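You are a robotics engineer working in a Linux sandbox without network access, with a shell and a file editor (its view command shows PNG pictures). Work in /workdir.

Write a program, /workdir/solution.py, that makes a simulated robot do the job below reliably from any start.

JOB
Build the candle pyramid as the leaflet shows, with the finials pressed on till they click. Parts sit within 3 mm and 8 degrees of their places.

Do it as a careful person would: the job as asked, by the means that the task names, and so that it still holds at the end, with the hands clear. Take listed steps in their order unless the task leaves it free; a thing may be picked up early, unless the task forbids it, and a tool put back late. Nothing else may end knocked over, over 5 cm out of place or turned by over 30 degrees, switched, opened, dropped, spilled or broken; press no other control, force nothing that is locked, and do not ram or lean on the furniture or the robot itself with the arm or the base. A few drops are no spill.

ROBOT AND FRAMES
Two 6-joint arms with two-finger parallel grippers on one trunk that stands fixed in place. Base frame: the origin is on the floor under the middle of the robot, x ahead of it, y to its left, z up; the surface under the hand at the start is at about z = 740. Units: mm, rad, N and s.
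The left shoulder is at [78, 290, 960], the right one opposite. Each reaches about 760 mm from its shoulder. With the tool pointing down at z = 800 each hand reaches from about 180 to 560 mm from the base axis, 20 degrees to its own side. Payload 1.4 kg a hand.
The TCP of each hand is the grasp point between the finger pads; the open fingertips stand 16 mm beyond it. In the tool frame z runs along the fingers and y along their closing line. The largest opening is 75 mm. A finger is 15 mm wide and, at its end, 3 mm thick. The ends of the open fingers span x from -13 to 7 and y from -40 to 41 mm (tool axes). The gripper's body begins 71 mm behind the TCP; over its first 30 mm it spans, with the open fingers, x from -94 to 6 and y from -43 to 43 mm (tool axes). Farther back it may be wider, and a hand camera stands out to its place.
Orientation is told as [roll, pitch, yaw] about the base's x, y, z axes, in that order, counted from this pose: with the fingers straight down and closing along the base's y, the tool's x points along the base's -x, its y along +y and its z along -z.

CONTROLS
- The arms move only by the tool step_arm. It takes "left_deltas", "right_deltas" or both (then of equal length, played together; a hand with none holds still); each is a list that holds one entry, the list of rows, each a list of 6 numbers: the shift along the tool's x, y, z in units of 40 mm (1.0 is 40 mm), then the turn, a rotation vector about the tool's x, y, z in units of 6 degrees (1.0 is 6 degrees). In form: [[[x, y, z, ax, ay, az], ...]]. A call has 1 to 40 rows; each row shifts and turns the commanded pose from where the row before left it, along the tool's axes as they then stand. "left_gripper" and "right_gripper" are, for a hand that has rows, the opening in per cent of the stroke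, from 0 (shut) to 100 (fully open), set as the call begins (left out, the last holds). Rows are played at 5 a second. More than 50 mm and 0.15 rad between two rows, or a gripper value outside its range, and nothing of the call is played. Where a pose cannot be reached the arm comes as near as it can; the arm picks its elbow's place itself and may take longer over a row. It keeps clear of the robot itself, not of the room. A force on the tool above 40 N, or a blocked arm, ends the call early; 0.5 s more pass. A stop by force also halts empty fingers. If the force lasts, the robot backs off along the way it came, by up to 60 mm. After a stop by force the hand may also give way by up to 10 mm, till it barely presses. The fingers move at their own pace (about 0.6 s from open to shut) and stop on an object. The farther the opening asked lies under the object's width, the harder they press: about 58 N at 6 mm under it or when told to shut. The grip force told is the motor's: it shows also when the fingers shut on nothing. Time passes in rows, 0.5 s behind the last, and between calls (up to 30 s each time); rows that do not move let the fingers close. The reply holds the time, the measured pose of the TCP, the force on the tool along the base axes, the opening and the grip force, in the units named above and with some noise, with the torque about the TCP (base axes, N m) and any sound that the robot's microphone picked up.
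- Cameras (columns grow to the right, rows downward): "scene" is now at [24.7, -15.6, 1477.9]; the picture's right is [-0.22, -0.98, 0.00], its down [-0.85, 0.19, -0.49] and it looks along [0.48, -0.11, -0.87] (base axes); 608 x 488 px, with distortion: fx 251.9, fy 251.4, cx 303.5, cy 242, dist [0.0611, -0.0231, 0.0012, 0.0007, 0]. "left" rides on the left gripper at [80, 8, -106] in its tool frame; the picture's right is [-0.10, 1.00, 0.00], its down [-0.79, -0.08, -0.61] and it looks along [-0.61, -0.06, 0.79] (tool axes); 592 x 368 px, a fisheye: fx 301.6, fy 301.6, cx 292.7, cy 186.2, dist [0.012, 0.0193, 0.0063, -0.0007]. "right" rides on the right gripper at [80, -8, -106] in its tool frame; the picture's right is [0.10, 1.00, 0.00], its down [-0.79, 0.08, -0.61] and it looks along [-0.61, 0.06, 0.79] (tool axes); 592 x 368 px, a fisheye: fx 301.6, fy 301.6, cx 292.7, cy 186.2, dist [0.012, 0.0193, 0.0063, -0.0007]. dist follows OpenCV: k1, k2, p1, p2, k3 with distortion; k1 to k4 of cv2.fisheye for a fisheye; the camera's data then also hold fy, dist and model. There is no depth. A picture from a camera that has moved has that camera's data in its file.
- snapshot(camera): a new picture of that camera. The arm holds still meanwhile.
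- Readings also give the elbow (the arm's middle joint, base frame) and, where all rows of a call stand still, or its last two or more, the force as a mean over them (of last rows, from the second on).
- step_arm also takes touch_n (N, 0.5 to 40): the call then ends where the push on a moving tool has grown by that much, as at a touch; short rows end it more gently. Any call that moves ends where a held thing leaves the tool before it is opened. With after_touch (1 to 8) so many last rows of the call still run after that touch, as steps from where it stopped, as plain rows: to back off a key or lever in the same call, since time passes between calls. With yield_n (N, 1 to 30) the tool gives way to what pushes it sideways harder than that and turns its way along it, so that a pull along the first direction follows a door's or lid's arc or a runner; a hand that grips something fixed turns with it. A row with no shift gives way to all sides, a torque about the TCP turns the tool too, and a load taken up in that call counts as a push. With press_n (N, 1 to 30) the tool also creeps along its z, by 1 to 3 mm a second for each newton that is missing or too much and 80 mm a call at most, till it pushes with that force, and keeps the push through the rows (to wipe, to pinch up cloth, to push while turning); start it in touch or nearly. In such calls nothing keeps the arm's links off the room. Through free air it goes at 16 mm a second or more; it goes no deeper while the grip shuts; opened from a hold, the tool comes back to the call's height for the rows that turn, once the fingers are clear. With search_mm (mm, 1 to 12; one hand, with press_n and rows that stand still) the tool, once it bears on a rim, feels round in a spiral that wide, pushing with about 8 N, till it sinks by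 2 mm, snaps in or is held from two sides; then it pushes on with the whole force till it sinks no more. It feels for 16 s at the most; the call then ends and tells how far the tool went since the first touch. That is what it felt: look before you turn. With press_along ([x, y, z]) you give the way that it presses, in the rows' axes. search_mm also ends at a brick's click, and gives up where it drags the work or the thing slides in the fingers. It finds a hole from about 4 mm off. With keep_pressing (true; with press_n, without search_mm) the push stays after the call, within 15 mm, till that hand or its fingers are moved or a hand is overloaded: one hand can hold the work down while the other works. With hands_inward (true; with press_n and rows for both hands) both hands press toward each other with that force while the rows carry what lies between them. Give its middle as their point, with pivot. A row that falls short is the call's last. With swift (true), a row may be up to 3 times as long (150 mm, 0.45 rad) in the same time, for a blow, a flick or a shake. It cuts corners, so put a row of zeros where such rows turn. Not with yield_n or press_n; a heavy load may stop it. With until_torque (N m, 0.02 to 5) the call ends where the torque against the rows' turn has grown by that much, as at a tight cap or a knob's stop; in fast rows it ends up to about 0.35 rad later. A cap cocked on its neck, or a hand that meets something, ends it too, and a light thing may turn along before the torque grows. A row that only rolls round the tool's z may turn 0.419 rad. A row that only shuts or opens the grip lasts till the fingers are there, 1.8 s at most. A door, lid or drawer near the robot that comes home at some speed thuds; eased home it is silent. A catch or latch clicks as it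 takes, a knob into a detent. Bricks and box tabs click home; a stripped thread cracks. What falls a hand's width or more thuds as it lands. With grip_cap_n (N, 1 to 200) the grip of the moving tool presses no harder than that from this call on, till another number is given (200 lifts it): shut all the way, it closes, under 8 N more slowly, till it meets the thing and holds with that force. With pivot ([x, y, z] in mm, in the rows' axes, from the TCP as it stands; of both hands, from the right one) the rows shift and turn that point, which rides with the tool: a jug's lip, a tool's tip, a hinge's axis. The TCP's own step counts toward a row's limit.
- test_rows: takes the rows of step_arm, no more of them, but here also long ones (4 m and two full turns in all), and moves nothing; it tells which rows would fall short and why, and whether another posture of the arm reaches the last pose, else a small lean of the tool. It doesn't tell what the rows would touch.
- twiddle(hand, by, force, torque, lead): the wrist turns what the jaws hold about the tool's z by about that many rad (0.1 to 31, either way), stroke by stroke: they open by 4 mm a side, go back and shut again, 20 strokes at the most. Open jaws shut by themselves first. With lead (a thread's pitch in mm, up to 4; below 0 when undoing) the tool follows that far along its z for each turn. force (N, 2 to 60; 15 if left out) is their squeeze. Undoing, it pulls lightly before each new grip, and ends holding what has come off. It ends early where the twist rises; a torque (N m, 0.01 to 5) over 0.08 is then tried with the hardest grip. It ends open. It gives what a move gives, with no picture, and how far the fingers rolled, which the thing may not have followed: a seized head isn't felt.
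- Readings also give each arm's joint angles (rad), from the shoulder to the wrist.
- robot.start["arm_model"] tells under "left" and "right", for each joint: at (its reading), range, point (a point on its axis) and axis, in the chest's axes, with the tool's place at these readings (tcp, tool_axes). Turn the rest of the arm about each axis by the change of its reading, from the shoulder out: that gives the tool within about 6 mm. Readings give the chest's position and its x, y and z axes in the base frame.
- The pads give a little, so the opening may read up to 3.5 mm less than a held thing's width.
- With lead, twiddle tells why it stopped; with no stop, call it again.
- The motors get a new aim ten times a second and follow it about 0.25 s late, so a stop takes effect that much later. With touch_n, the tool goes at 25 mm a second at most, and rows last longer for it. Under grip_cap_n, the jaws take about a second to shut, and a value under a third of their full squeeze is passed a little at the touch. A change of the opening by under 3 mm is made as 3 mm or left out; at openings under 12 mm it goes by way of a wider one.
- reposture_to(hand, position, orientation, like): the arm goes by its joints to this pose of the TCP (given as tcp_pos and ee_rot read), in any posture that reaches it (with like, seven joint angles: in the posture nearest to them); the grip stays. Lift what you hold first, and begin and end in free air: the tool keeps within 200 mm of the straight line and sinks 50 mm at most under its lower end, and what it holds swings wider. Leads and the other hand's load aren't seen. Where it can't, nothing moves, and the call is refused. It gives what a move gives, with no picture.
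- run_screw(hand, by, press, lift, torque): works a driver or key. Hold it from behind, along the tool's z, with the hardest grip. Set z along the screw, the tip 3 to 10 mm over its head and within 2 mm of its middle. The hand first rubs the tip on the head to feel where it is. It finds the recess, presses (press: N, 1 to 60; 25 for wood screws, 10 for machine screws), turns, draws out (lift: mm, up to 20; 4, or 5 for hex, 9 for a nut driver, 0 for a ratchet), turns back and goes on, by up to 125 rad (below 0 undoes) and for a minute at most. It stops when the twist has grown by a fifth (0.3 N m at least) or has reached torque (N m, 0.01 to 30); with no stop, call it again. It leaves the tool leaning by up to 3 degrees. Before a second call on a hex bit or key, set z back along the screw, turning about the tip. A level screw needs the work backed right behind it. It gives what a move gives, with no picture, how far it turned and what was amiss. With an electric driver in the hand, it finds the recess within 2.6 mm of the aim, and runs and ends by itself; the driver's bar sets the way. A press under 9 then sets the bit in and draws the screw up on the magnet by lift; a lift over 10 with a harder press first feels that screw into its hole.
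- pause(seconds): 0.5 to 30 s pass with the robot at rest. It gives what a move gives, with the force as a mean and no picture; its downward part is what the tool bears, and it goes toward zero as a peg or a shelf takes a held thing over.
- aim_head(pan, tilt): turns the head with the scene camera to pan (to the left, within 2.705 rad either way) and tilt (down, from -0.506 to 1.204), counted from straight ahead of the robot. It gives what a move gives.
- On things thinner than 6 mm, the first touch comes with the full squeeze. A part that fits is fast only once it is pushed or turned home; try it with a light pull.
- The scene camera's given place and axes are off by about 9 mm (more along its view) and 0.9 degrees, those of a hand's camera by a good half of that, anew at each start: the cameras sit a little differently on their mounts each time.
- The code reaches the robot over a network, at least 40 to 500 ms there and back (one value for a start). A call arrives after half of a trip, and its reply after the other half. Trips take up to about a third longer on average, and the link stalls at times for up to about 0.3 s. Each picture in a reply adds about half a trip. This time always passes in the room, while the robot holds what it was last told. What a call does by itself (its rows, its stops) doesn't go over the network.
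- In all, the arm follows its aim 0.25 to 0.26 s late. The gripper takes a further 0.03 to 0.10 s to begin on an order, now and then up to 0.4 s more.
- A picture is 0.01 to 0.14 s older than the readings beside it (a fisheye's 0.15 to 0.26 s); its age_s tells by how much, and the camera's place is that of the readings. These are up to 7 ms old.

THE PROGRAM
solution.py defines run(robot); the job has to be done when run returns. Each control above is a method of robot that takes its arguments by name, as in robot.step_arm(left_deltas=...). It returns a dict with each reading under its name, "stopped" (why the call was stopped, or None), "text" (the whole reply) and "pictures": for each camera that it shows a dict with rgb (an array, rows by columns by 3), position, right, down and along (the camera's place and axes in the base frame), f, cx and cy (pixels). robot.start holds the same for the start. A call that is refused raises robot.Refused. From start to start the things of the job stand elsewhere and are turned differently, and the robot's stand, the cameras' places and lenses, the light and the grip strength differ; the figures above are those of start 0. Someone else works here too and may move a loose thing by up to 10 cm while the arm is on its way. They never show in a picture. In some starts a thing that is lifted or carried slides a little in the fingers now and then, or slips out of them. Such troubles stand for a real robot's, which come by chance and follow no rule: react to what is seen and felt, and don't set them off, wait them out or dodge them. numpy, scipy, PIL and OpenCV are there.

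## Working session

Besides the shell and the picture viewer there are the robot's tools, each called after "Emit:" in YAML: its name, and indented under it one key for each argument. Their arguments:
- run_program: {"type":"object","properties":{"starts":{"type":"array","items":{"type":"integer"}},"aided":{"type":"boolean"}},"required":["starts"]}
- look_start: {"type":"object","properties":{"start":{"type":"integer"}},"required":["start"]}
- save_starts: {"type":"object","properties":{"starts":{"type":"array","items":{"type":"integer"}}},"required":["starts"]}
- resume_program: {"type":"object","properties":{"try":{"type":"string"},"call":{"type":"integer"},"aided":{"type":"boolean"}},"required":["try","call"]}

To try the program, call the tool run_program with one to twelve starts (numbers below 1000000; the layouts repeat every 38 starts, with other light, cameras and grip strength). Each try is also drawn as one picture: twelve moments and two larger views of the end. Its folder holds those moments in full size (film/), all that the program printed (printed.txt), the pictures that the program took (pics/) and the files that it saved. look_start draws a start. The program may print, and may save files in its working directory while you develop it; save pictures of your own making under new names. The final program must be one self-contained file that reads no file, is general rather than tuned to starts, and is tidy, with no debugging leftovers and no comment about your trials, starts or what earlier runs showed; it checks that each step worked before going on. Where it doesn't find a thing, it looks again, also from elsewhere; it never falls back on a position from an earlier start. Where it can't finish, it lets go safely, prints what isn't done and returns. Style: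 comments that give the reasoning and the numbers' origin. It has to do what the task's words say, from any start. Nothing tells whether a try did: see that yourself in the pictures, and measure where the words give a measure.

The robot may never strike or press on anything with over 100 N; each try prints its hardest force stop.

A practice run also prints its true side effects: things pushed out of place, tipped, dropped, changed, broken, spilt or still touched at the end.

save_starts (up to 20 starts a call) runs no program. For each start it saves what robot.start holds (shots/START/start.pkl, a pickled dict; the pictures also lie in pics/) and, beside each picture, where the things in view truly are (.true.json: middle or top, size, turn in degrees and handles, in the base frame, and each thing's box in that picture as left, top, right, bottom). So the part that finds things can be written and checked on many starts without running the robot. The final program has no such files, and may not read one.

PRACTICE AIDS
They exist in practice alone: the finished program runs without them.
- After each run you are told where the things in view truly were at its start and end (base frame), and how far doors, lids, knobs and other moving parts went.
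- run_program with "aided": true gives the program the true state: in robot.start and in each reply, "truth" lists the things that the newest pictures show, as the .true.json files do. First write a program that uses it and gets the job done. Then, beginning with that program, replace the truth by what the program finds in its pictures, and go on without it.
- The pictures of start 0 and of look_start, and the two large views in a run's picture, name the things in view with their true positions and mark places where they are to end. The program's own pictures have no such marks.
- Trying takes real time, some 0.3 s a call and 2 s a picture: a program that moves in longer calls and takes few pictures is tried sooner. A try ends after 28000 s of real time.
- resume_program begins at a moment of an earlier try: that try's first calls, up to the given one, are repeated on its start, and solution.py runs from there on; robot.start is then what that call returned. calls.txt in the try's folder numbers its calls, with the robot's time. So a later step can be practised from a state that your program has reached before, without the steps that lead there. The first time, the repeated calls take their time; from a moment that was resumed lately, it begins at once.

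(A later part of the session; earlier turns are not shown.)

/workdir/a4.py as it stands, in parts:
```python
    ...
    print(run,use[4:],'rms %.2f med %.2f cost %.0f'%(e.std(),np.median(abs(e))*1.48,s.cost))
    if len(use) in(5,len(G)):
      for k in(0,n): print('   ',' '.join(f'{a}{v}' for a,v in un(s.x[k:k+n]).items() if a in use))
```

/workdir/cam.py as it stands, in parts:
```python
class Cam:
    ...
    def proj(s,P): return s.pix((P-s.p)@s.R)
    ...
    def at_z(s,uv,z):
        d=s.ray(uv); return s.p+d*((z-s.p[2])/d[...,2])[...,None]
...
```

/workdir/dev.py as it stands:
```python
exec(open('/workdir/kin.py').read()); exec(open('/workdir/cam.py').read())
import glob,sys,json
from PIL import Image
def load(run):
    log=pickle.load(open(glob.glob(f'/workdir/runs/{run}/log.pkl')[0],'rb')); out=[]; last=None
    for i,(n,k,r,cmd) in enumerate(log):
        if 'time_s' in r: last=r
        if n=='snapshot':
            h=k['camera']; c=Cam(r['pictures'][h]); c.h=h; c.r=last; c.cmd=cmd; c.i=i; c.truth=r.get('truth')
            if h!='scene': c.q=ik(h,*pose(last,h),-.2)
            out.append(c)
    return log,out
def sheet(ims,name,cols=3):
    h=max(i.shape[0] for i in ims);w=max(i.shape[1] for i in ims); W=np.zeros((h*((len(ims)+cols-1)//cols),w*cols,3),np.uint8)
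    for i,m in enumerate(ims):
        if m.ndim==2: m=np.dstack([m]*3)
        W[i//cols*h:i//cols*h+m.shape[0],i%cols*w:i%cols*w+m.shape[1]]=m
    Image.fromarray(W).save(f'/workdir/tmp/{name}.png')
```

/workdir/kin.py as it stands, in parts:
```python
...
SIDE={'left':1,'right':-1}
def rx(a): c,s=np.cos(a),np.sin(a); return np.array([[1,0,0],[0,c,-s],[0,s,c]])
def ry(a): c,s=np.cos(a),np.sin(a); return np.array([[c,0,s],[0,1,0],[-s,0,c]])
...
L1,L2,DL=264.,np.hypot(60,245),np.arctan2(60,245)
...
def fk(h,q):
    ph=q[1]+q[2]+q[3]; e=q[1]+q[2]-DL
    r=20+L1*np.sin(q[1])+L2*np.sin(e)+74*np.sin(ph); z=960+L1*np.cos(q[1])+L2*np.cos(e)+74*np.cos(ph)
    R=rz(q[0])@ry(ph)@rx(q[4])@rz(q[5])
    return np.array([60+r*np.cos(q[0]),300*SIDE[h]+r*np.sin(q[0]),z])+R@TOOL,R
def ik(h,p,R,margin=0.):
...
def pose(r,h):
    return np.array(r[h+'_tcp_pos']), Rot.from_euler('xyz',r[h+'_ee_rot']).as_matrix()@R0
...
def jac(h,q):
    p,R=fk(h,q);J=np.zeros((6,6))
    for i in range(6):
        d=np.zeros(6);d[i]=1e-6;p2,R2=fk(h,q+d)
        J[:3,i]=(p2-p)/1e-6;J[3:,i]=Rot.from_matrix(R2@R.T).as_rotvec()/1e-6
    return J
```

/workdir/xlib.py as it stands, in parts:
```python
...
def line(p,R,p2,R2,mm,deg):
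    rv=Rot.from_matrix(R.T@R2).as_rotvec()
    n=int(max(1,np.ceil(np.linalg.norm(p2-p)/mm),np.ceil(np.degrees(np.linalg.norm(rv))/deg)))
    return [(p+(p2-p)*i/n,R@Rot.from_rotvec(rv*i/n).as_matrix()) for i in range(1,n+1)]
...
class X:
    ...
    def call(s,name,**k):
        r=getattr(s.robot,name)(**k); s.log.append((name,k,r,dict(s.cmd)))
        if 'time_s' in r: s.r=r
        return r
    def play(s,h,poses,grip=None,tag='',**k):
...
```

View /workdir/tmp/a.png

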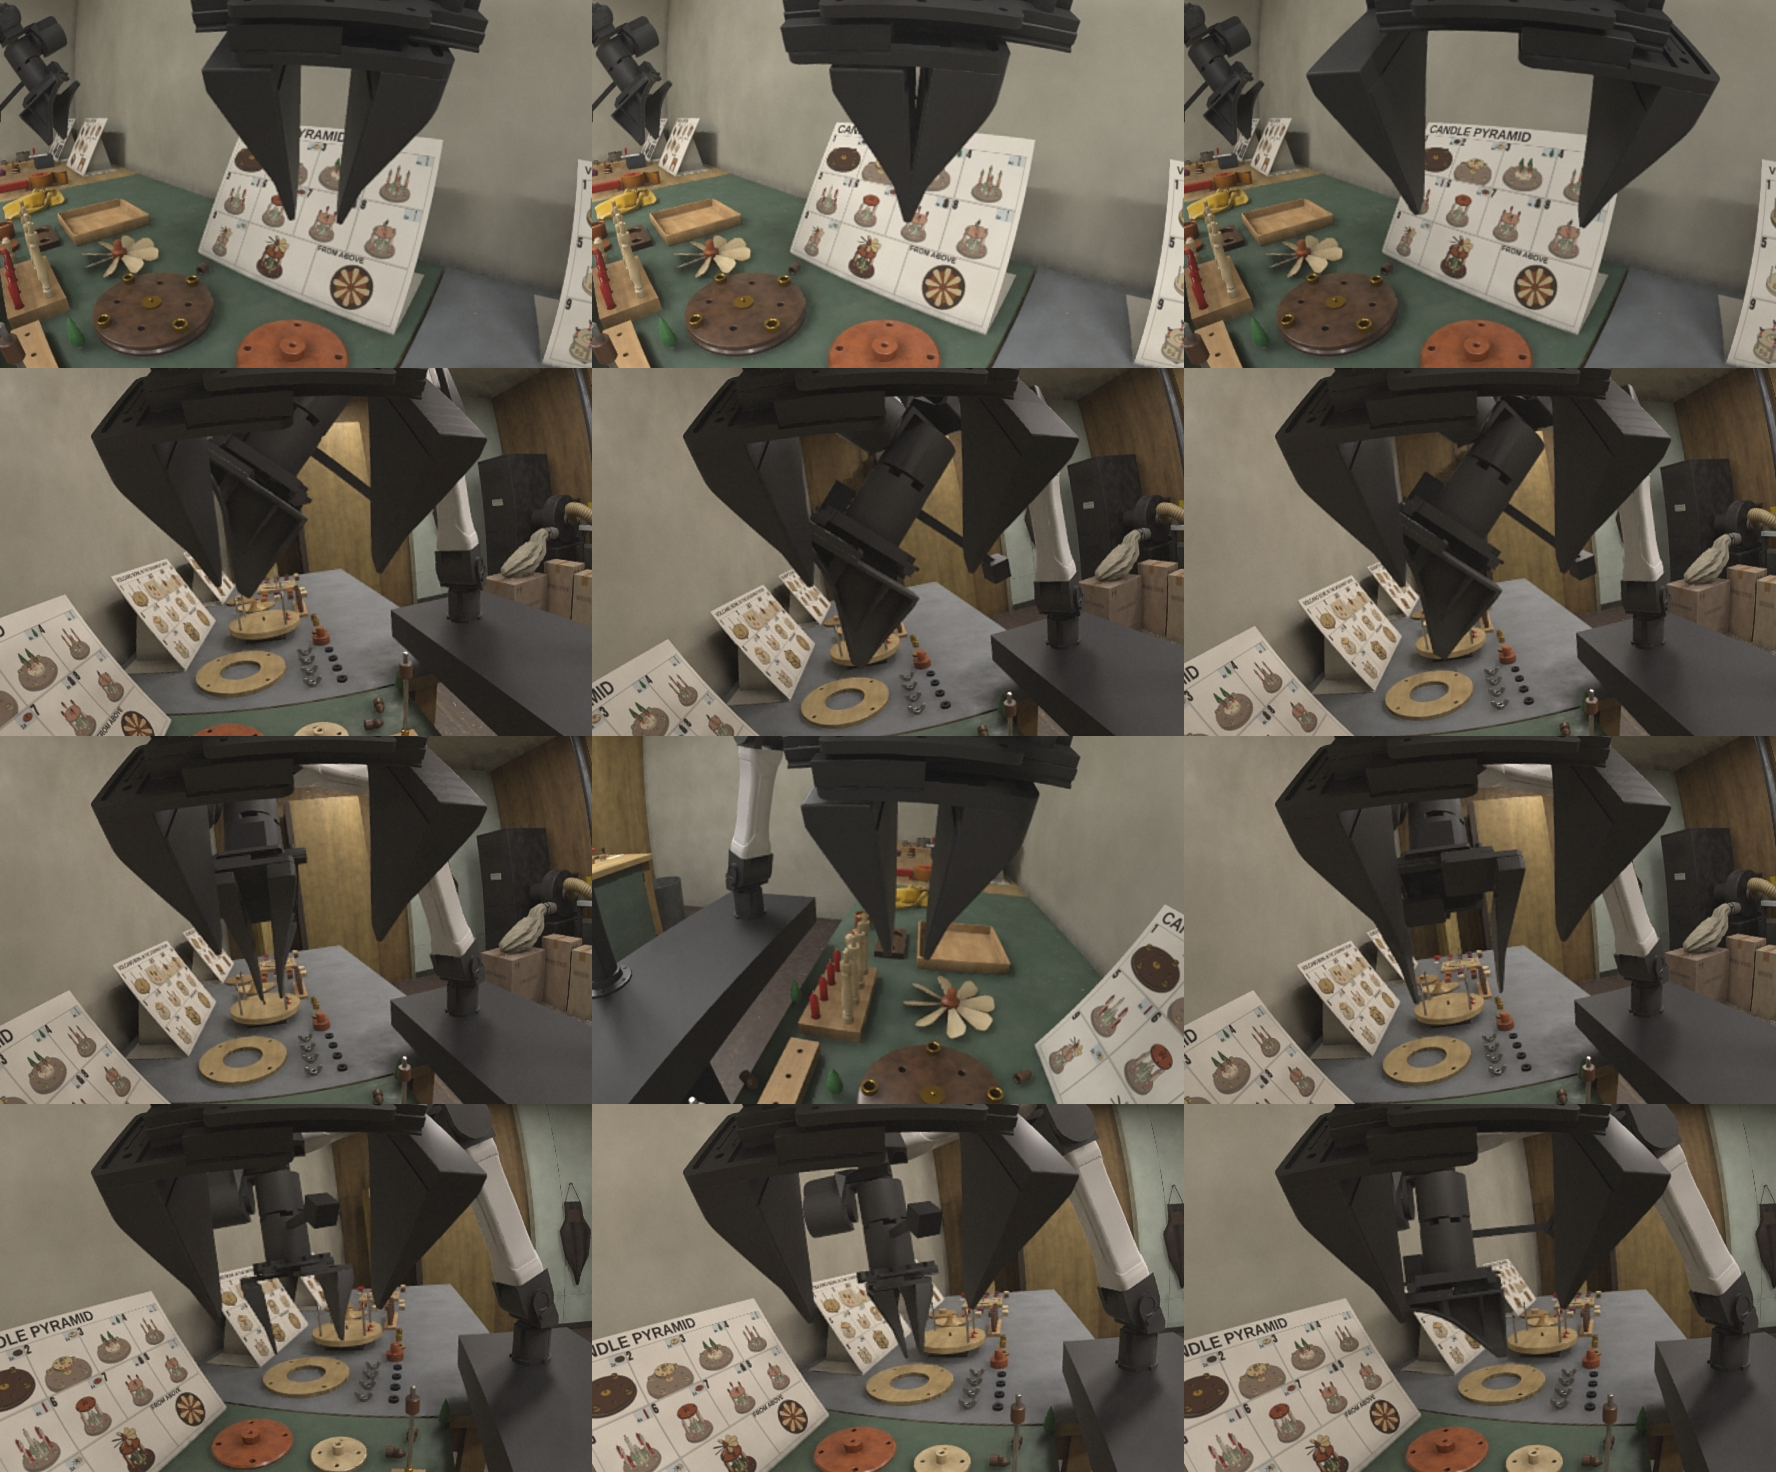

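```bash
cd /workdir; sed -e "s/for use in(b,b+.*/for use in(b+['g','sh'],):/" -e "s/if len(use) in(5,len(G)):/pickle.dump({h:un(s.x[i*n:i*n+n]) for i,h in enumerate(SIDE)},open('tmp\/cal_'+run[4:]+'.pkl','wb'))\n    if 1:/" -e "s/g=\[2\]\*6/g=[.7]*6/" a4.py > a4b.py; OMP_NUM_THREADS=1 python3 a4b.py
cat >> dev.py <<'E'
def mount(h):
    s=SIDE[h]; U,_,V=np.linalg.svd(np.array([[-.0975*s,-.7878,-.6081],[.9952,-.0772*s,-.0596*s],[0,-.611,.7916]])); return np.array([80,8.*s,-106]),U@V
def grav(h,q):
    ph=q[1]+q[2]+q[3]; e=q[1]+q[2]-DL
    R=ry(ph)@rx(q[4]); g=R@[0,0,80]
    r4=74*np.sin(ph)+g[0]; r3=r4+L2*np.sin(e); r2=r3+L1*np.sin(q[1])
    t5=np.cross(g,[0,0,-1])@ry(ph)[:,0]
    return np.array([0,(r2-350)/400,(r3-250)/250,r4/150,t5/80,0])
def true_tool(h,q,X,s=0):
    p,R=fk(h,q+np.radians(X['off']+X['g']*grav(h,q)+X['bl']*s)); return p+X['sh'],R
def set_true(c,cal):
    X=cal[c.h]; p,R=true_tool(c.h,c.q,X); mp,mR=mount(c.h)
    c.p,c.R=p+R@(mp+X['mt']),R@Rot.from_rotvec(np.radians(X['mr'])).as_matrix()@mR
def rect(c,O,U,V,ur,vr,res=.25,grid=10,gain=1,gamma=1):
    us=np.arange(ur[0],ur[1],res);vs=np.arange(vr[0],vr[1],res)
    P=O+us[None,:,None]*U+vs[:,None,None]*V
    o=cv2.remap(c.rgb,c.proj(P).astype(np.float32),None,cv2.INTER_CUBIC); o=np.clip((o/255.)**gamma*gain*255,0,255).astype(np.uint8); g=o.copy()
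    for u in range(int(np.ceil(ur[0]/grid))*grid,int(ur[1]),grid):
        x=int(round((u-ur[0])/res)); cv2.line(g,(x,0),(x,9999),(255,255,0) if u else (255,0,0),1); cv2.putText(o,str(u),(x+1,10),0,.35,(255,255,255))
    for v in range(int(np.ceil(vr[0]/grid))*grid,int(vr[1]),grid):
        y=int(round((v-vr[0])/res)); cv2.line(g,(0,y),(9999,y),(255,255,0) if v else (255,0,0),1); cv2.putText(o,str(v),(0,y-1),0,.35,(255,255,255))
    return (o*.75+g*.25).astype(np.uint8)
E
cat > a5.py <<'E'
from dev import *
log,cs=load('007_start10'); cal=pickle.load(open('tmp/cal_start10.pkl','rb'))
for h in SIDE:
    q=ik(h,*pose(log[0][2],h)); print(h,true_tool(h,q,cal[h])[0]-fk(h,q)[0])
ims=[]
for i,ax,off in((14,0,15),(20,0,0),(17,1,-40),(15,1,-40)):
    c=cs[i]; set_true(c,cal); p,R=true_tool('right',ik('right',*pose(c.r,'right')),cal['right'])
    ims.append(rect(c,p+R[:,1-ax]*off,R[:,ax],R[:,2],(-140,120) if ax==0 else (-100,100),(-220,30),.33,20,1,.5))
sheet(ims,'a',2)
cs=cs[21:]
for j in range(6):
    print('joint',j); ref=cs[j*32]; g0=cv2.cvtColor(ref.rgb,cv2.COLOR_RGB2GRAY)
    for c in cs[j*32:j*32+32]: set_true(c,cal)
    m=(cv2.erode((ref.rgb[...,0].astype(int)-ref.rgb[...,2]>8).astype(np.uint8),np.ones((3,3)))); m=cv2.dilate(m,np.ones((9,9))); m[150:]=0
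    pts=cv2.goodFeaturesToTrack(g0,30,.05,8,mask=m); P=ref.at_z(pts[:,0],760); out=[]
    from scipy.optimize import least_squares
    for c in cs[j*32:j*32+32]:
        p2,st,_=cv2.calcOpticalFlowPyrLK(g0,cv2.cvtColor(c.rgb,cv2.COLOR_RGB2GRAY),pts,c.proj(P).astype(np.float32)[:,None].copy(),flags=cv2.OPTFLOW_USE_INITIAL_FLOW,maxLevel=1)
        q=c.q.copy()
        def f(v):
            c.q=q.copy(); c.q[j]+=v[0]/1000; set_true(c,cal); return (c.proj(P)-p2[:,0]).ravel()
        s=least_squares(f,[0.],loss='cauchy',f_scale=.3)
        qc=ik('right',*c.cmd['right']); tau=jac('right',q).T@np.r_[np.array(c.r['right_wrist_force'])/1000,c.r['right_ft_torque']]
        out.append([(qc[j]-ik('right',*ref.cmd['right'])[j])*1000,(qc-q)[j]*1000,s.x[0],tau[j]])
    np.set_printoptions(precision=1,linewidth=250)
    out=np.array(out);print(out.T[:3]); print('kp',np.polyfit(out[:,1]/1000,out[:,3],1).round(2).tolist())
E
python3 a5.py
```

```text
006_start8 ['g', 'sh'] rms 0.39 med 0.38 cost 684
    off[-1.14  1.09  0.26  1.8  -2.25  0.94] mt[-2.11  2.03 -5.99] mr[-0.06 -0.48 -0.04] g[ 0.    0.18  0.23 -0.16 -0.07  0.  ] bl[-0.14 -0.11 -0.02 -0.04 -0.15 -0.1 ] sh[14.32  2.53  4.21]
    off[ 0.11  0.84  0.15 -6.89 -0.63  1.63] mt[ 3.39 -0.74 -6.31] mr[0.05 0.07 0.02] g[ 0.    0.61 -0.07  0.18  0.08  0.  ] bl[-0.12 -0.05 -0.04 -0.05 -0.11 -0.13] sh[-21.26  -4.8    7.68]
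006_start10 ['g', 'sh'] rms 0.37 med 0.28 cost 731
    off[-0.32  0.73  0.63  0.66 -0.64  4.11] mt[0.65 0.52 0.03] mr[0.28 0.   0.02] g[ 0.    0.72 -0.09  0.85  0.55  0.  ] bl[-0.2  -0.1   0.02 -0.01 -0.16 -0.15] sh[ 9.54 -1.26  6.56]
    off[-0.37  0.99 -0.39  1.7  -1.4  -1.59] mt[-3.41  7.96  1.87] mr[-0.28 -0.45 -0.18] g[0.   0.6  0.12 0.28 0.26 0.  ] bl[-0.16 -0.09  0.   -0.04 -0.09 -0.05] sh[ 9.14 -1.35  4.51]
006_start21 ['g', 'sh'] rms 0.41 med 0.38 cost 798
    off[-0.44  0.68  0.07 -3.4  -0.69 -1.62] mt[  2.12  -1.37 -11.75] mr[-0.86 -0.43  0.02] g[ 0.    0.37 -0.24  0.08 -0.58  0.  ] bl[-0.12 -0.05 -0.03 -0.05 -0.11 -0.08] sh[-8.48  4.21  1.59]
    off[ 0.47 -0.17  1.07  0.45  1.77  1.32] mt[-1.53  6.12  3.61] mr[-0.08 -0.24 -0.12] g[ 0.    0.87 -0.3   0.53  1.05  0.  ] bl[-0.1  -0.09 -0.05 -0.04 -0.04 -0.07] sh[7.51 3.8  3.92]
left [4.97 3.34 2.02]
right [ 3.63 -3.84  2.52]
joint 0
[[  0.    5.   10.   15.   20.   25.   30.   25.   20.   15.   10.    5.    0.   -5.  -10.  -15.  -20.  -25.  -30.  -25.  -20.  -15.  -10.   -5.    0.    5.   10.   15.   20.   25.   30.    0. ]
 [  1.7   5.8   9.1   7.5   9.8   9.3  11.2   6.5   2.2   0.3  -3.3  -7.2 -10.4 -10.  -10.1  -9.1 -11.   -9.4 -11.   -6.2  -3.5   0.2   3.6   8.1   9.8  11.5  10.7  11.9   9.7  10.7  11.9  -9.7]
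 [ -0.    0.   -0.5  -0.2  -0.5  -0.2  -0.    0.3   0.7   4.1   5.5   6.3   6.4   6.3   6.7   7.4   6.7   6.2   6.2   5.7   2.8   1.2  -0.4  -0.8  -1.3  -1.   -0.5  -0.8  -0.5  -0.8  -0.5   7.3]]
kp [-50.22, -0.04]
joint 1
[[  0.    5.   10.   15.   20.   25.   30.   25.   20.   15.   10.    5.    0.   -5.  -10.  -15.  -20.  -25.  -30.  -25.  -20.  -15.  -10.   -5.    0.    5.   10.   15.   20.   25.   30.    0. ]
 [ 20.6  23.6  27.4  18.   22.7  22.   25.6  19.   15.7  11.1   5.9  -0.   -4.9 -10.  -14.9 -19.6 -23.8 -28.7 -33.4 -26.9 -22.5 -17.3 -12.4  -9.   -4.1   0.8   5.7  11.1  13.6  18.5  23.4  -4.6]
 [ -0.   -0.    0.    0.5   0.5   0.9   1.5   1.1   2.    2.    2.3   2.6   2.8   3.1   3.2   3.6   4.3   4.4   4.3   5.5   4.6   4.4   4.3   3.1   2.9   2.4   2.2   2.2   1.8   1.6   1.6   2.8]]
kp [-6.5, -0.68]
joint 2
[[  0.    6.7  13.3  20.   26.7  33.3  40.   33.3  26.7  20.   13.3   6.7   0.   -6.7 -13.3 -20.  -26.7 -33.3 -40.  -33.3 -26.7 -20.  -13.3  -6.7   0.    6.7  13.3  20.   26.7  33.3  40.    0. ]
 [  3.4   9.9  15.4  15.8  16.5  18.7  21.4  15.2   8.    2.6  -0.7  -4.5 -13.8  -4.7 -11.4  -3.   -8.5  -3.7  -9.3  -4.1   2.7   9.1  16.9  21.5  17.   21.   23.2  31.1  20.6  17.6  23.1 -14.1]
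 [ -0.   -0.1   0.1   0.1   0.1  -0.5   0.8   0.8   0.7   1.1   0.2   0.3   0.8   0.6   0.7  -0.2   0.1  -0.8  -0.5  -1.   -0.9  -0.8  -0.7  -0.6  -0.5  -0.5  -0.7  -0.7   0.4   0.1  -0.1   0.7]]
kp [-146.45, 0.94]
joint 3
[[  0.    8.3  16.7  25.   33.3  41.7  50.   41.7  33.3  25.   16.7   8.3   0.   -8.3 -16.7 -25.  -33.3 -41.7 -50.  -41.7 -33.3 -25.  -16.7  -8.3   0.    8.3  16.7  25.   33.3  41.7  50.    0. ]
 [-10.   -2.    6.9  13.5  21.3  20.9  20.2   6.3  -4.5 -12.5 -17.8 -26.5 -32.7 -27.5 -32.4 -27.7 -32.5 -29.1 -29.5 -12.7  -7.5   1.1   9.5  18.2  18.2  21.2  18.   16.9  20.1  18.3  22.2 -27.1]
 [ -0.    0.1  -0.3  -0.7  -0.5  -0.6  -2.    0.    0.2   0.1   1.1   1.2   1.1   1.3   0.3   0.3   0.3  -0.2  -0.3  -0.4  -1.3  -1.5  -1.9  -1.9  -2.   -1.7  -1.5  -1.   -1.3  -1.2  -0.6   0.7]]
kp [-5.34, 1.12]
joint 4
[[  0.    8.3  16.7  25.   33.3  41.7  50.   41.7  33.3  25.   16.7   8.3   0.   -8.3 -16.7 -25.  -33.3 -41.7 -50.  -41.7 -33.3 -25.  -16.7  -8.3   0.    8.3  16.7  25.   33.3  41.7  50.    0. ]
 [ 13.4  21.8  18.8  20.3  21.6  20.   23.3  12.8   6.7  -1.4  -8.4 -15.6 -24.1 -17.9 -22.3 -16.5 -22.2 -16.3 -22.8 -14.4  -8.5  -0.    6.4  12.9  21.3  21.7  23.   20.   21.4  21.9  21.8 -16.7]
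 [  0.   -0.5  -1.3   0.3  -1.   -0.4   0.3   0.5   1.6   2.7   4.    4.7   4.8   4.2   6.    5.6   5.8   6.2   6.6   6.2   4.4   3.9   1.7   0.6  -0.1  -1.   -0.7  -0.3  -0.5  -0.5  -1.3   5. ]]
kp [-5.7, -0.07]
joint 5
[[  0.   10.   20.   30.   40.   50.   60.   50.   40.   30.   20.   10.    0.  -10.  -20.  -30.  -40.  -50.  -60.  -50.  -40.  -30.  -20.  -10.    0.   10.   20.   30.   40.   50.   60.    0. ]
 [  8.2  16.4  22.4  21.1  19.1  17.8  17.9   6.5  -3.2 -12.4 -16.5 -15.3 -16.4 -12.9 -16.3 -10.9 -13.2 -14.7 -19.6  -8.   -0.3   8.8  15.3  15.7  19.3  17.5  20.2  18.5  16.4  21.3  19.2 -20.3]
 [  0.    0.6  -0.3  -0.5  -0.   -0.1  -0.6   1.    1.6   2.2   2.1   3.1   2.6   2.6   2.4   3.1   1.9   2.    0.4   1.7  -0.   -0.8  -1.2  -1.1  -1.3  -0.7  -1.1  -0.7  -0.   -0.6  -0.4  -1.2]]
kp [-4.21, 0.03]
```

View /workdir/tmp/a.png

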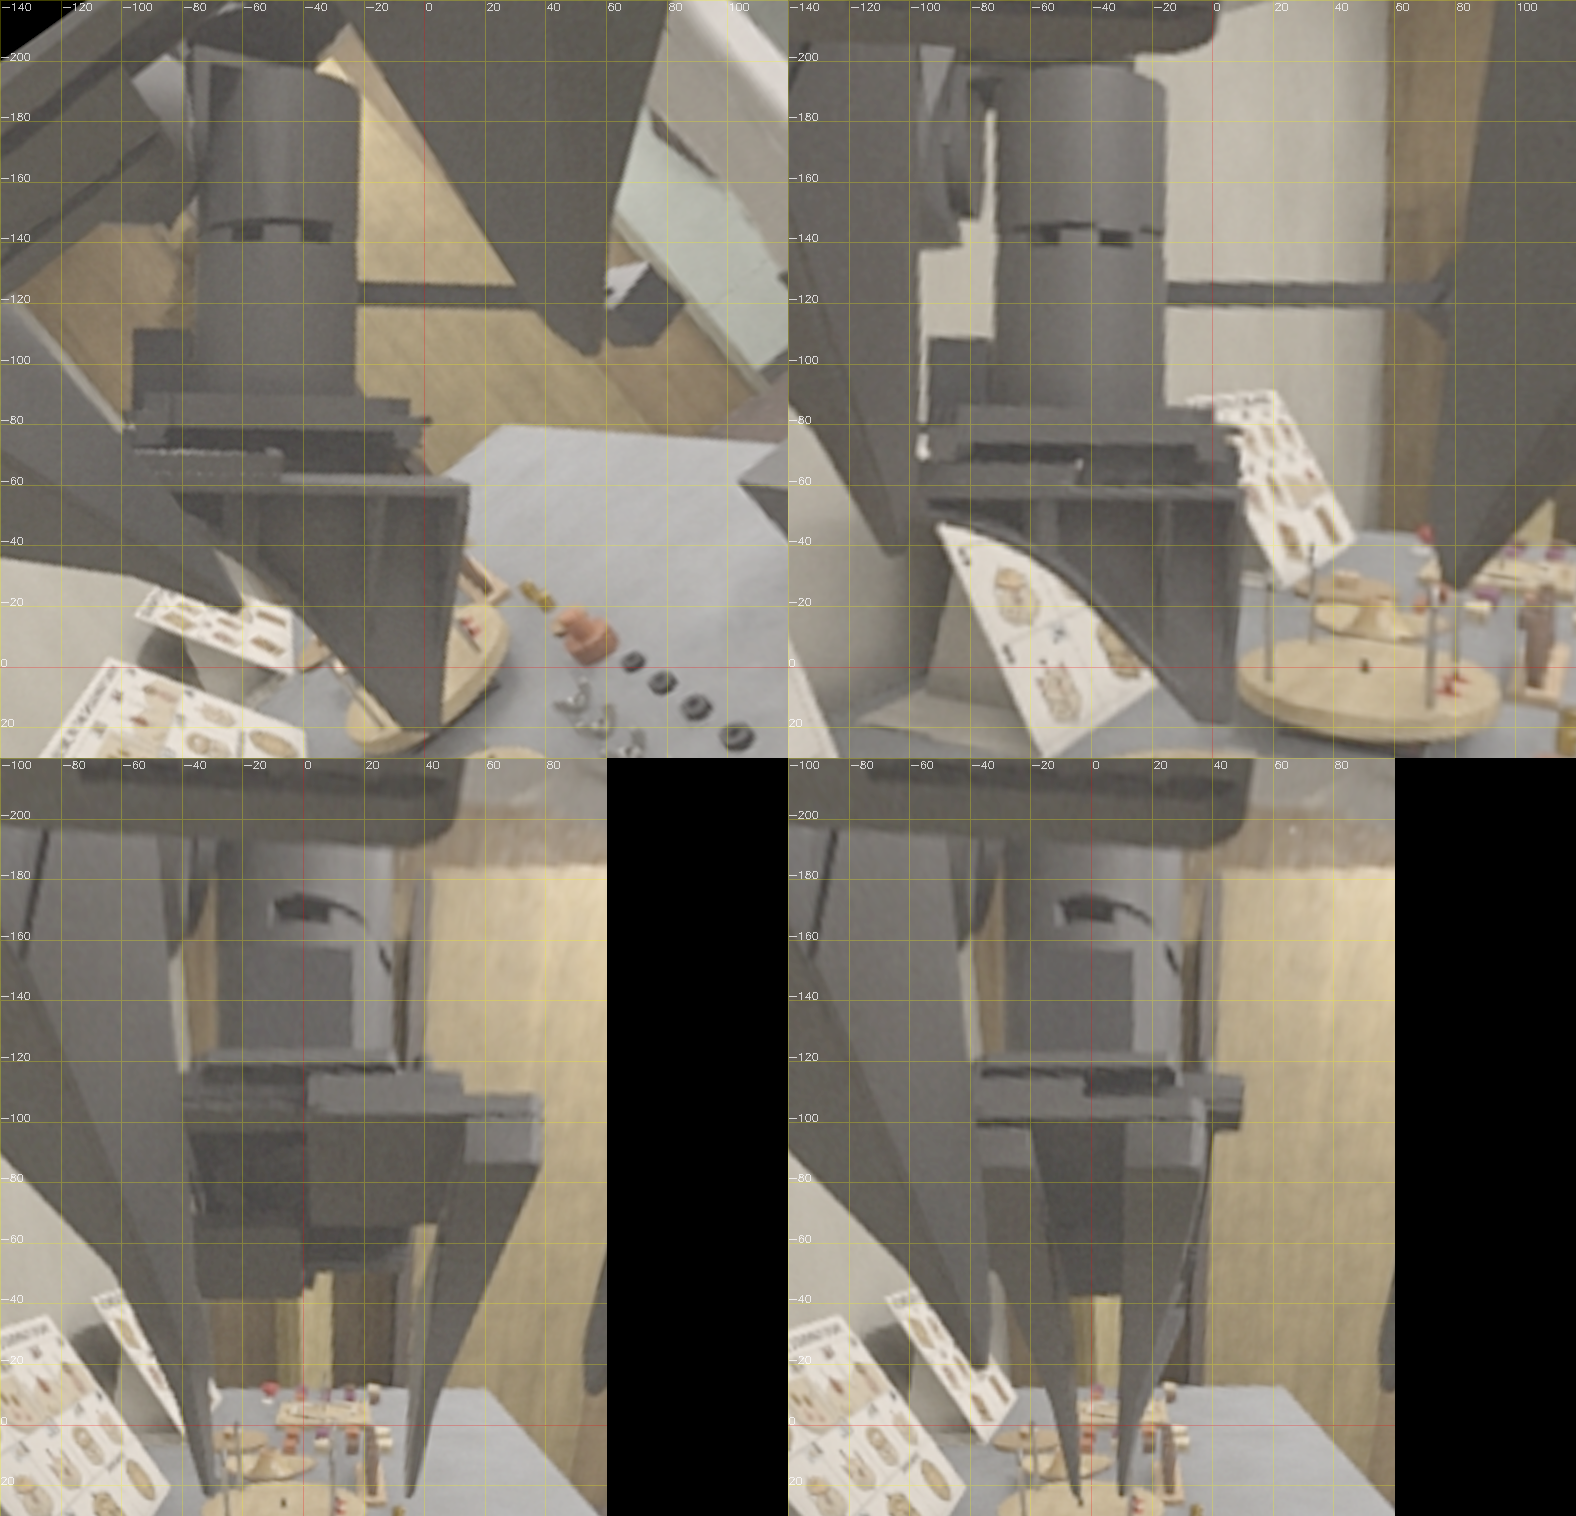

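```bash
cd /workdir; cat > exp.py <<'E'
def main(x):
    go,snap,goj=x.go,x.snap,x.goj
    goj('left',[300,420,1000],(20,20))
    h='right'; x.quiet=True
    band=np.array([10,24,14,24,20,17])/1000; rng=np.random.default_rng(0)
    for P,e in(([430,-10,920],(35,20)),([560,40,930],(30,45))):
      goj(h,P,e,grip=30)
      q0=ik(h,*x.cmd[h]); J=jac(h,q0); dz=np.linalg.solve(J,[0,0,-1,0,0,0]); print('dz',dz*1000)
      sg=np.sign(dz); sg[[0,4,5]]=[1,1,1]
      def test(name,path):
        E=[]
        for k in range(9):
            q=q0+np.linalg.solve(J,np.r_[rng.uniform(-2,2,3),0,0,0])
            r=x.play(h,[fk(h,q+d) for d in path]); E.append(ik(h,*pose(r,h),-.2)-q)
        r=x.call('pause',seconds=2); cr=ik(h,*pose(r,h),-.2)-q-E[-1]
        E=np.array(E[1:]); print(name,'mean',E.mean(0)*1000,'sd',E.std(0)*1000,'xyz sd',(E@J[:3].T).std(0),'creep',J[:3]@cr)
      f=sg*band
      for A in(.008,.02):
        for n in(1,2,4,8):
          test(f'A{A} n{n}',[-f-sg*A,-f-sg*A,f*.8-sg*A]+[f-sg*A*(1-(i+1)/n) for i in range(n)])
      for n in(8,16,30):
        test(f'dither{n}',[f*(-1)**i*(1.5-1.0*i/n) for i in range(n)]+[f*0])
        test(f'dither2.5 {n}',[f*(-1)**i*(2.5-2.0*i/n) for i in range(n)]+[f*0])
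      test(f'dither slow',[f*(-1)**(i//2)*(1.5-1.0*i/24) for i in range(24)]+[f*0])
E
cat kin.py xlib.py exp.py > solution.py
```

```text
(no output)
```

Emit:
run_program:
  starts: [10,8]
  aided: true

```text
start 10: the program crashed; ended at 200 s after 93 calls; force stops 0; side effects: none; picture: runs/008_start10/film.png
truly, at the start (base frame, mm): pyramid base middle [445.0, 10.0, 755.0], turned -90.0 degrees; maple turntable middle [366.0, -201.0, 753.0], turned -82.0 degrees; cherry crown middle [518.0, -202.0, 752.0], turned -105.0 degrees; fan shaft middle [258.0, -134.0, 825.0], turned -90.0 degrees; vane wheel middle [480.0, 217.0, 763.0], turned -175.0 degrees; maple pillar middle [312.0, 277.0, 822.0], turned -90.0 degrees; turned tree middle [203.0, 185.0, 767.0], turned -162.0 degrees; red candle middle [258.0, 277.0, 780.0], turned -90.0 degrees; maple pillar middle [312.0, 229.0, 822.0], turned -90.0 degrees; turned tree middle [201.0, -294.0, 767.0], turned 13.0 degrees; red candle middle [258.0, 229.0, 780.0], turned -90.0 degrees; maple pillar middle [312.0, 181.0, 822.0], turned -90.0 degrees; turned tree middle [320.0, 10.0, 767.0], turned -176.0 degrees; red candle middle [258.0, 181.0, 780.0], turned -90.0 degrees; maple pillar middle [312.0, 133.0, 822.0], turned -90.0 degrees; turned tree middle [299.0, -118.0, 767.0], turned -137.0 degrees
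truly, at the end (base frame, mm): pyramid base middle [445.0, 10.0, 755.0], turned -90.0 degrees; maple turntable middle [366.0, -201.0, 753.0], turned -82.0 degrees; cherry crown middle [518.0, -202.0, 752.0], turned -105.0 degrees; fan shaft middle [258.0, -134.0, 825.0], turned -90.0 degrees; vane wheel middle [480.0, 217.0, 763.0], turned -175.0 degrees; maple pillar middle [312.0, 277.0, 822.0], turned -90.0 degrees; turned tree middle [203.0, 185.0, 767.0], turned -162.0 degrees; red candle middle [258.0, 277.0, 780.0], turned -90.0 degrees; maple pillar middle [312.0, 229.0, 822.0], turned -90.0 degrees; turned tree middle [201.0, -294.0, 767.0], turned 13.0 degrees; red candle middle [258.0, 229.0, 780.0], turned -90.0 degrees; maple pillar middle [312.0, 181.0, 822.0], turned -90.0 degrees; turned tree middle [320.0, 10.0, 767.0], turned -176.0 degrees; red candle middle [258.0, 181.0, 780.0], turned -90.0 degrees; maple pillar middle [312.0, 133.0, 822.0], turned -90.0 degrees; turned tree middle [299.0, -118.0, 767.0], turned -137.0 degrees
1 l goq [ 300.  420. 1000.] -> [294.4, 418.7, 999.9] [  0.7 -17.8  21.2] [5.1, 1.6, 4.3] 74.9 0.0 
dz [-0.    0.2   3.64 -3.84 -0.   -0.  ]
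A0.008 n1 mean [ 1.84  0.67  4.93 -4.    0.36  0.93] sd [1.88 4.79 6.89 4.73 2.82 2.27] xyz sd [0.81 0.66 1.44] creep [ 0.1  0.  -0.1]
A0.008 n2 mean [ 0.6   4.95  4.4  -5.46  1.24  0.99] sd [1.54 1.59 3.01 2.73 1.56 1.56] xyz sd [0.67 0.67 0.97] creep [ 0.   0.1 -0. ]
A0.008 n4 mean [-0.28  5.41 -1.97 -2.29 -0.84 -1.07] sd [1.04 2.94 3.87 3.06 1.48 1.57] xyz sd [0.61 0.5  1.92] creep [ 0.    0.29 -0.  ]
A0.008 n8 mean [ 2.64  6.29 -3.71  0.22 -2.86 -0.88] sd [2.   2.78 5.22 3.27 1.89 2.44] xyz sd [0.87 1.22 1.66] creep [0. 0. 0.]
A0.02 n1 mean [  7.13  -0.96 -10.81   8.92  -5.56  -1.93] sd [1.22 3.46 4.08 2.25 1.86 1.28] xyz sd [0.75 0.14 2.01] creep [ 0.1  -0.3  -1.19]
A0.02 n2 mean [ 6.   -1.07 -4.38  3.31 -4.29 -2.16] sd [2.82 2.39 4.61 2.1  3.28 2.49] xyz sd [0.63 1.13 1.17] creep [0.81 0.59 0.09]
A0.02 n4 mean [ 7.41 -1.81 -6.19  1.04 -0.16  2.82] sd [1.43 1.52 5.34 5.08 1.52 2.89] xyz sd [0.62 0.54 0.74] creep [-0.2  -0.2  -1.49]
A0.02 n8 mean [ 9.32 -2.69  5.66 -8.38 -1.56  4.41] sd [1.87 1.84 5.96 3.9  1.64 2.82] xyz sd [0.71 0.73 1.49] creep [0.3  0.09 0.1 ]
dither8 mean [ 8.   -5.53 12.17 -9.81 -1.97  2.98] sd [1.96 5.45 7.05 3.96 1.17 2.  ] xyz sd [1.04 0.92 1.01] creep [0. 0. 0.]
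Traceback (most recent call last):
  File "solution.py", line 91, in run
    try: main(x)
         ~~~~^^^
  File "solution.py", line 115, in main
    test(f'dither2.5 {n}',[f*(-1)**i*(2.5-2.0*i/n) for i in range(n)]+[f*0])
    ~~~~^^^^^^^^^^^^^^^^^^^^^^^^^^^^^^^^^^^^^^^^^^^^^^^^^^^^^^^^^^^^^^^^^^^^
  File "solution.py", line 106, in test
    r=x.play(h,[fk(h,q+d) for d in path]); E.append(ik(h,*pose(r,h),-.2)-q)
  File "solution.py", line 66, in play
    r=s.call('step_arm',**{h+'_deltas':[rw[i:i+40]]},**k)
  File "solution.py", line 57, in call
    r=getattr(s.robot,name)(**k); s.log.append((name,k,r,dict(s.cmd)))
Refused: row 2 steps farther than a row can; nothing moved

start 8: the program crashed; ended at 211 s after 93 calls; force stops 0; side effects: none; picture: runs/008_start8/film.png
truly, at the start (base frame, mm): pyramid base middle [545.0, 10.0, 755.0], turned -90.0 degrees; maple turntable middle [481.0, -190.0, 753.0], turned -85.0 degrees; cherry crown middle [634.0, -235.0, 752.0], turned -109.0 degrees; fan shaft middle [358.0, -134.0, 825.0], turned -90.0 degrees; vane wheel middle [622.0, 227.0, 763.0], turned -95.0 degrees; maple pillar middle [408.0, 320.0, 822.0], turned -93.0 degrees; turned tree middle [307.0, -22.0, 767.0], turned 74.0 degrees; red candle middle [354.0, 322.0, 780.0], turned -93.0 degrees; maple pillar middle [406.0, 272.0, 822.0], turned -93.0 degrees; turned tree middle [417.0, -101.0, 767.0], turned 111.0 degrees; red candle middle [352.0, 275.0, 780.0], turned -93.0 degrees; maple pillar middle [403.0, 224.0, 822.0], turned -93.0 degrees; turned tree middle [321.0, -89.0, 767.0], turned -30.0 degrees; red candle middle [349.0, 227.0, 780.0], turned -93.0 degrees; maple pillar middle [401.0, 176.0, 822.0], turned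 -93.0 degrees; turned tree middle [371.0, -307.0, 767.0], turned -177.0 degrees
truly, at the end (base frame, mm): pyramid base middle [545.0, 10.0, 755.0], turned -90.0 degrees; maple turntable middle [481.0, -190.0, 753.0], turned -85.0 degrees; cherry crown middle [634.0, -235.0, 752.0], turned -109.0 degrees; fan shaft middle [358.0, -134.0, 825.0], turned -90.0 degrees; vane wheel middle [622.0, 227.0, 763.0], turned -95.0 degrees; maple pillar middle [408.0, 320.0, 822.0], turned -93.0 degrees; turned tree middle [307.0, -22.0, 767.0], turned 74.0 degrees; red candle middle [354.0, 322.0, 780.0], turned -93.0 degrees; maple pillar middle [406.0, 272.0, 822.0], turned -93.0 degrees; turned tree middle [417.0, -101.0, 767.0], turned 111.0 degrees; red candle middle [352.0, 275.0, 780.0], turned -93.0 degrees; maple pillar middle [403.0, 224.0, 822.0], turned -93.0 degrees; turned tree middle [321.0, -89.0, 767.0], turned -30.0 degrees; red candle middle [349.0, 227.0, 780.0], turned -93.0 degrees; maple pillar middle [401.0, 176.0, 822.0], turned -93.0 degrees; turned tree middle [371.0, -307.0, 767.0], turned -177.0 degrees
1 l goq [ 300.  420. 1000.] -> [296.8, 421.3, 998.3] [  0.7 -18.   20.9] [6.2, 2.6, 4.5] 75.0 0.1 
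dz [-0.    0.2   3.64 -3.84 -0.   -0.  ]
A0.008 n1 mean [ 3.45  6.5   0.9   2.59  0.75 -0.45] sd [2.07 3.76 3.3  2.2  1.4  2.11] xyz sd [1.06 0.63 1.66] creep [0.  0.1 0. ]
A0.008 n2 mean [ 1.78  4.44  8.17 -4.99  0.9  -1.84] sd [1.52 4.36 4.68 3.01 1.99 1.87] xyz sd [0.67 0.55 2.26] creep [-0.1  0.1 -0.2]
A0.008 n4 mean [ 1.82  3.55  1.64  0.77  0.24 -2.19] sd [1.46 2.67 3.8  2.94 1.8  2.09] xyz sd [0.52 0.63 1.72] creep [ 0.   0.  -0.2]
A0.008 n8 mean [ 5.49  8.16 -3.59  0.35 -0.4   0.08] sd [1.32 3.76 5.09 3.59 1.92 2.3 ] xyz sd [0.65 0.82 1.91] creep [ 0.1 -0.   0. ]
A0.02 n1 mean [ 9.25 -3.92  0.36  2.73 -5.71 -3.43] sd [2.59 2.81 5.7  3.06 2.22 2.27] xyz sd [1.22 0.76 0.85] creep [-0.01 -0.8  -1.49]
A0.02 n2 mean [ 8.09 -1.44 -4.62  4.84 -3.31 -2.07] sd [1.57 5.16 8.43 5.3  1.66 2.47] xyz sd [0.66 0.91 0.83] creep [ 0.3  -0.11 -0.  ]
A0.02 n4 mean [ 9.97 -0.37 -4.38  2.31 -0.08  2.15] sd [1.93 3.71 2.94 2.66 2.31 1.61] xyz sd [0.61 0.4  1.43] creep [-0.11 -0.5  -2.  ]
A0.02 n8 mean [11.19 -2.16  8.61 -7.04 -0.37  4.39] sd [1.14 3.13 3.94 3.96 1.84 1.59] xyz sd [0.53 0.52 1.27] creep [ 0.1  0.1 -0.5]
dither8 mean [  8.87   1.15  18.85 -14.81  -2.31   4.2 ] sd [1.96 5.17 4.77 4.15 1.56 2.7 ] xyz sd [1.04 0.65 2.06] creep [0. 0. 0.]
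Traceback (most recent call last):
  File "solution.py", line 91, in run
    try: main(x)
         ~~~~^^^
  File "solution.py", line 115, in main
    test(f'dither2.5 {n}',[f*(-1)**i*(2.5-2.0*i/n) for i in range(n)]+[f*0])
    ~~~~^^^^^^^^^^^^^^^^^^^^^^^^^^^^^^^^^^^^^^^^^^^^^^^^^^^^^^^^^^^^^^^^^^^^
  File "solution.py", line 106, in test
    r=x.play(h,[fk(h,q+d) for d in path]); E.append(ik(h,*pose(r,h),-.2)-q)
  File "solution.py", line 66, in play
    r=s.call('step_arm',**{h+'_deltas':[rw[i:i+40]]},**k)
  File "solution.py", line 57, in call
    r=getattr(s.robot,name)(**k); s.log.append((name,k,r,dict(s.cmd)))
Refused: row 2 steps farther than a row can; nothing moved
```

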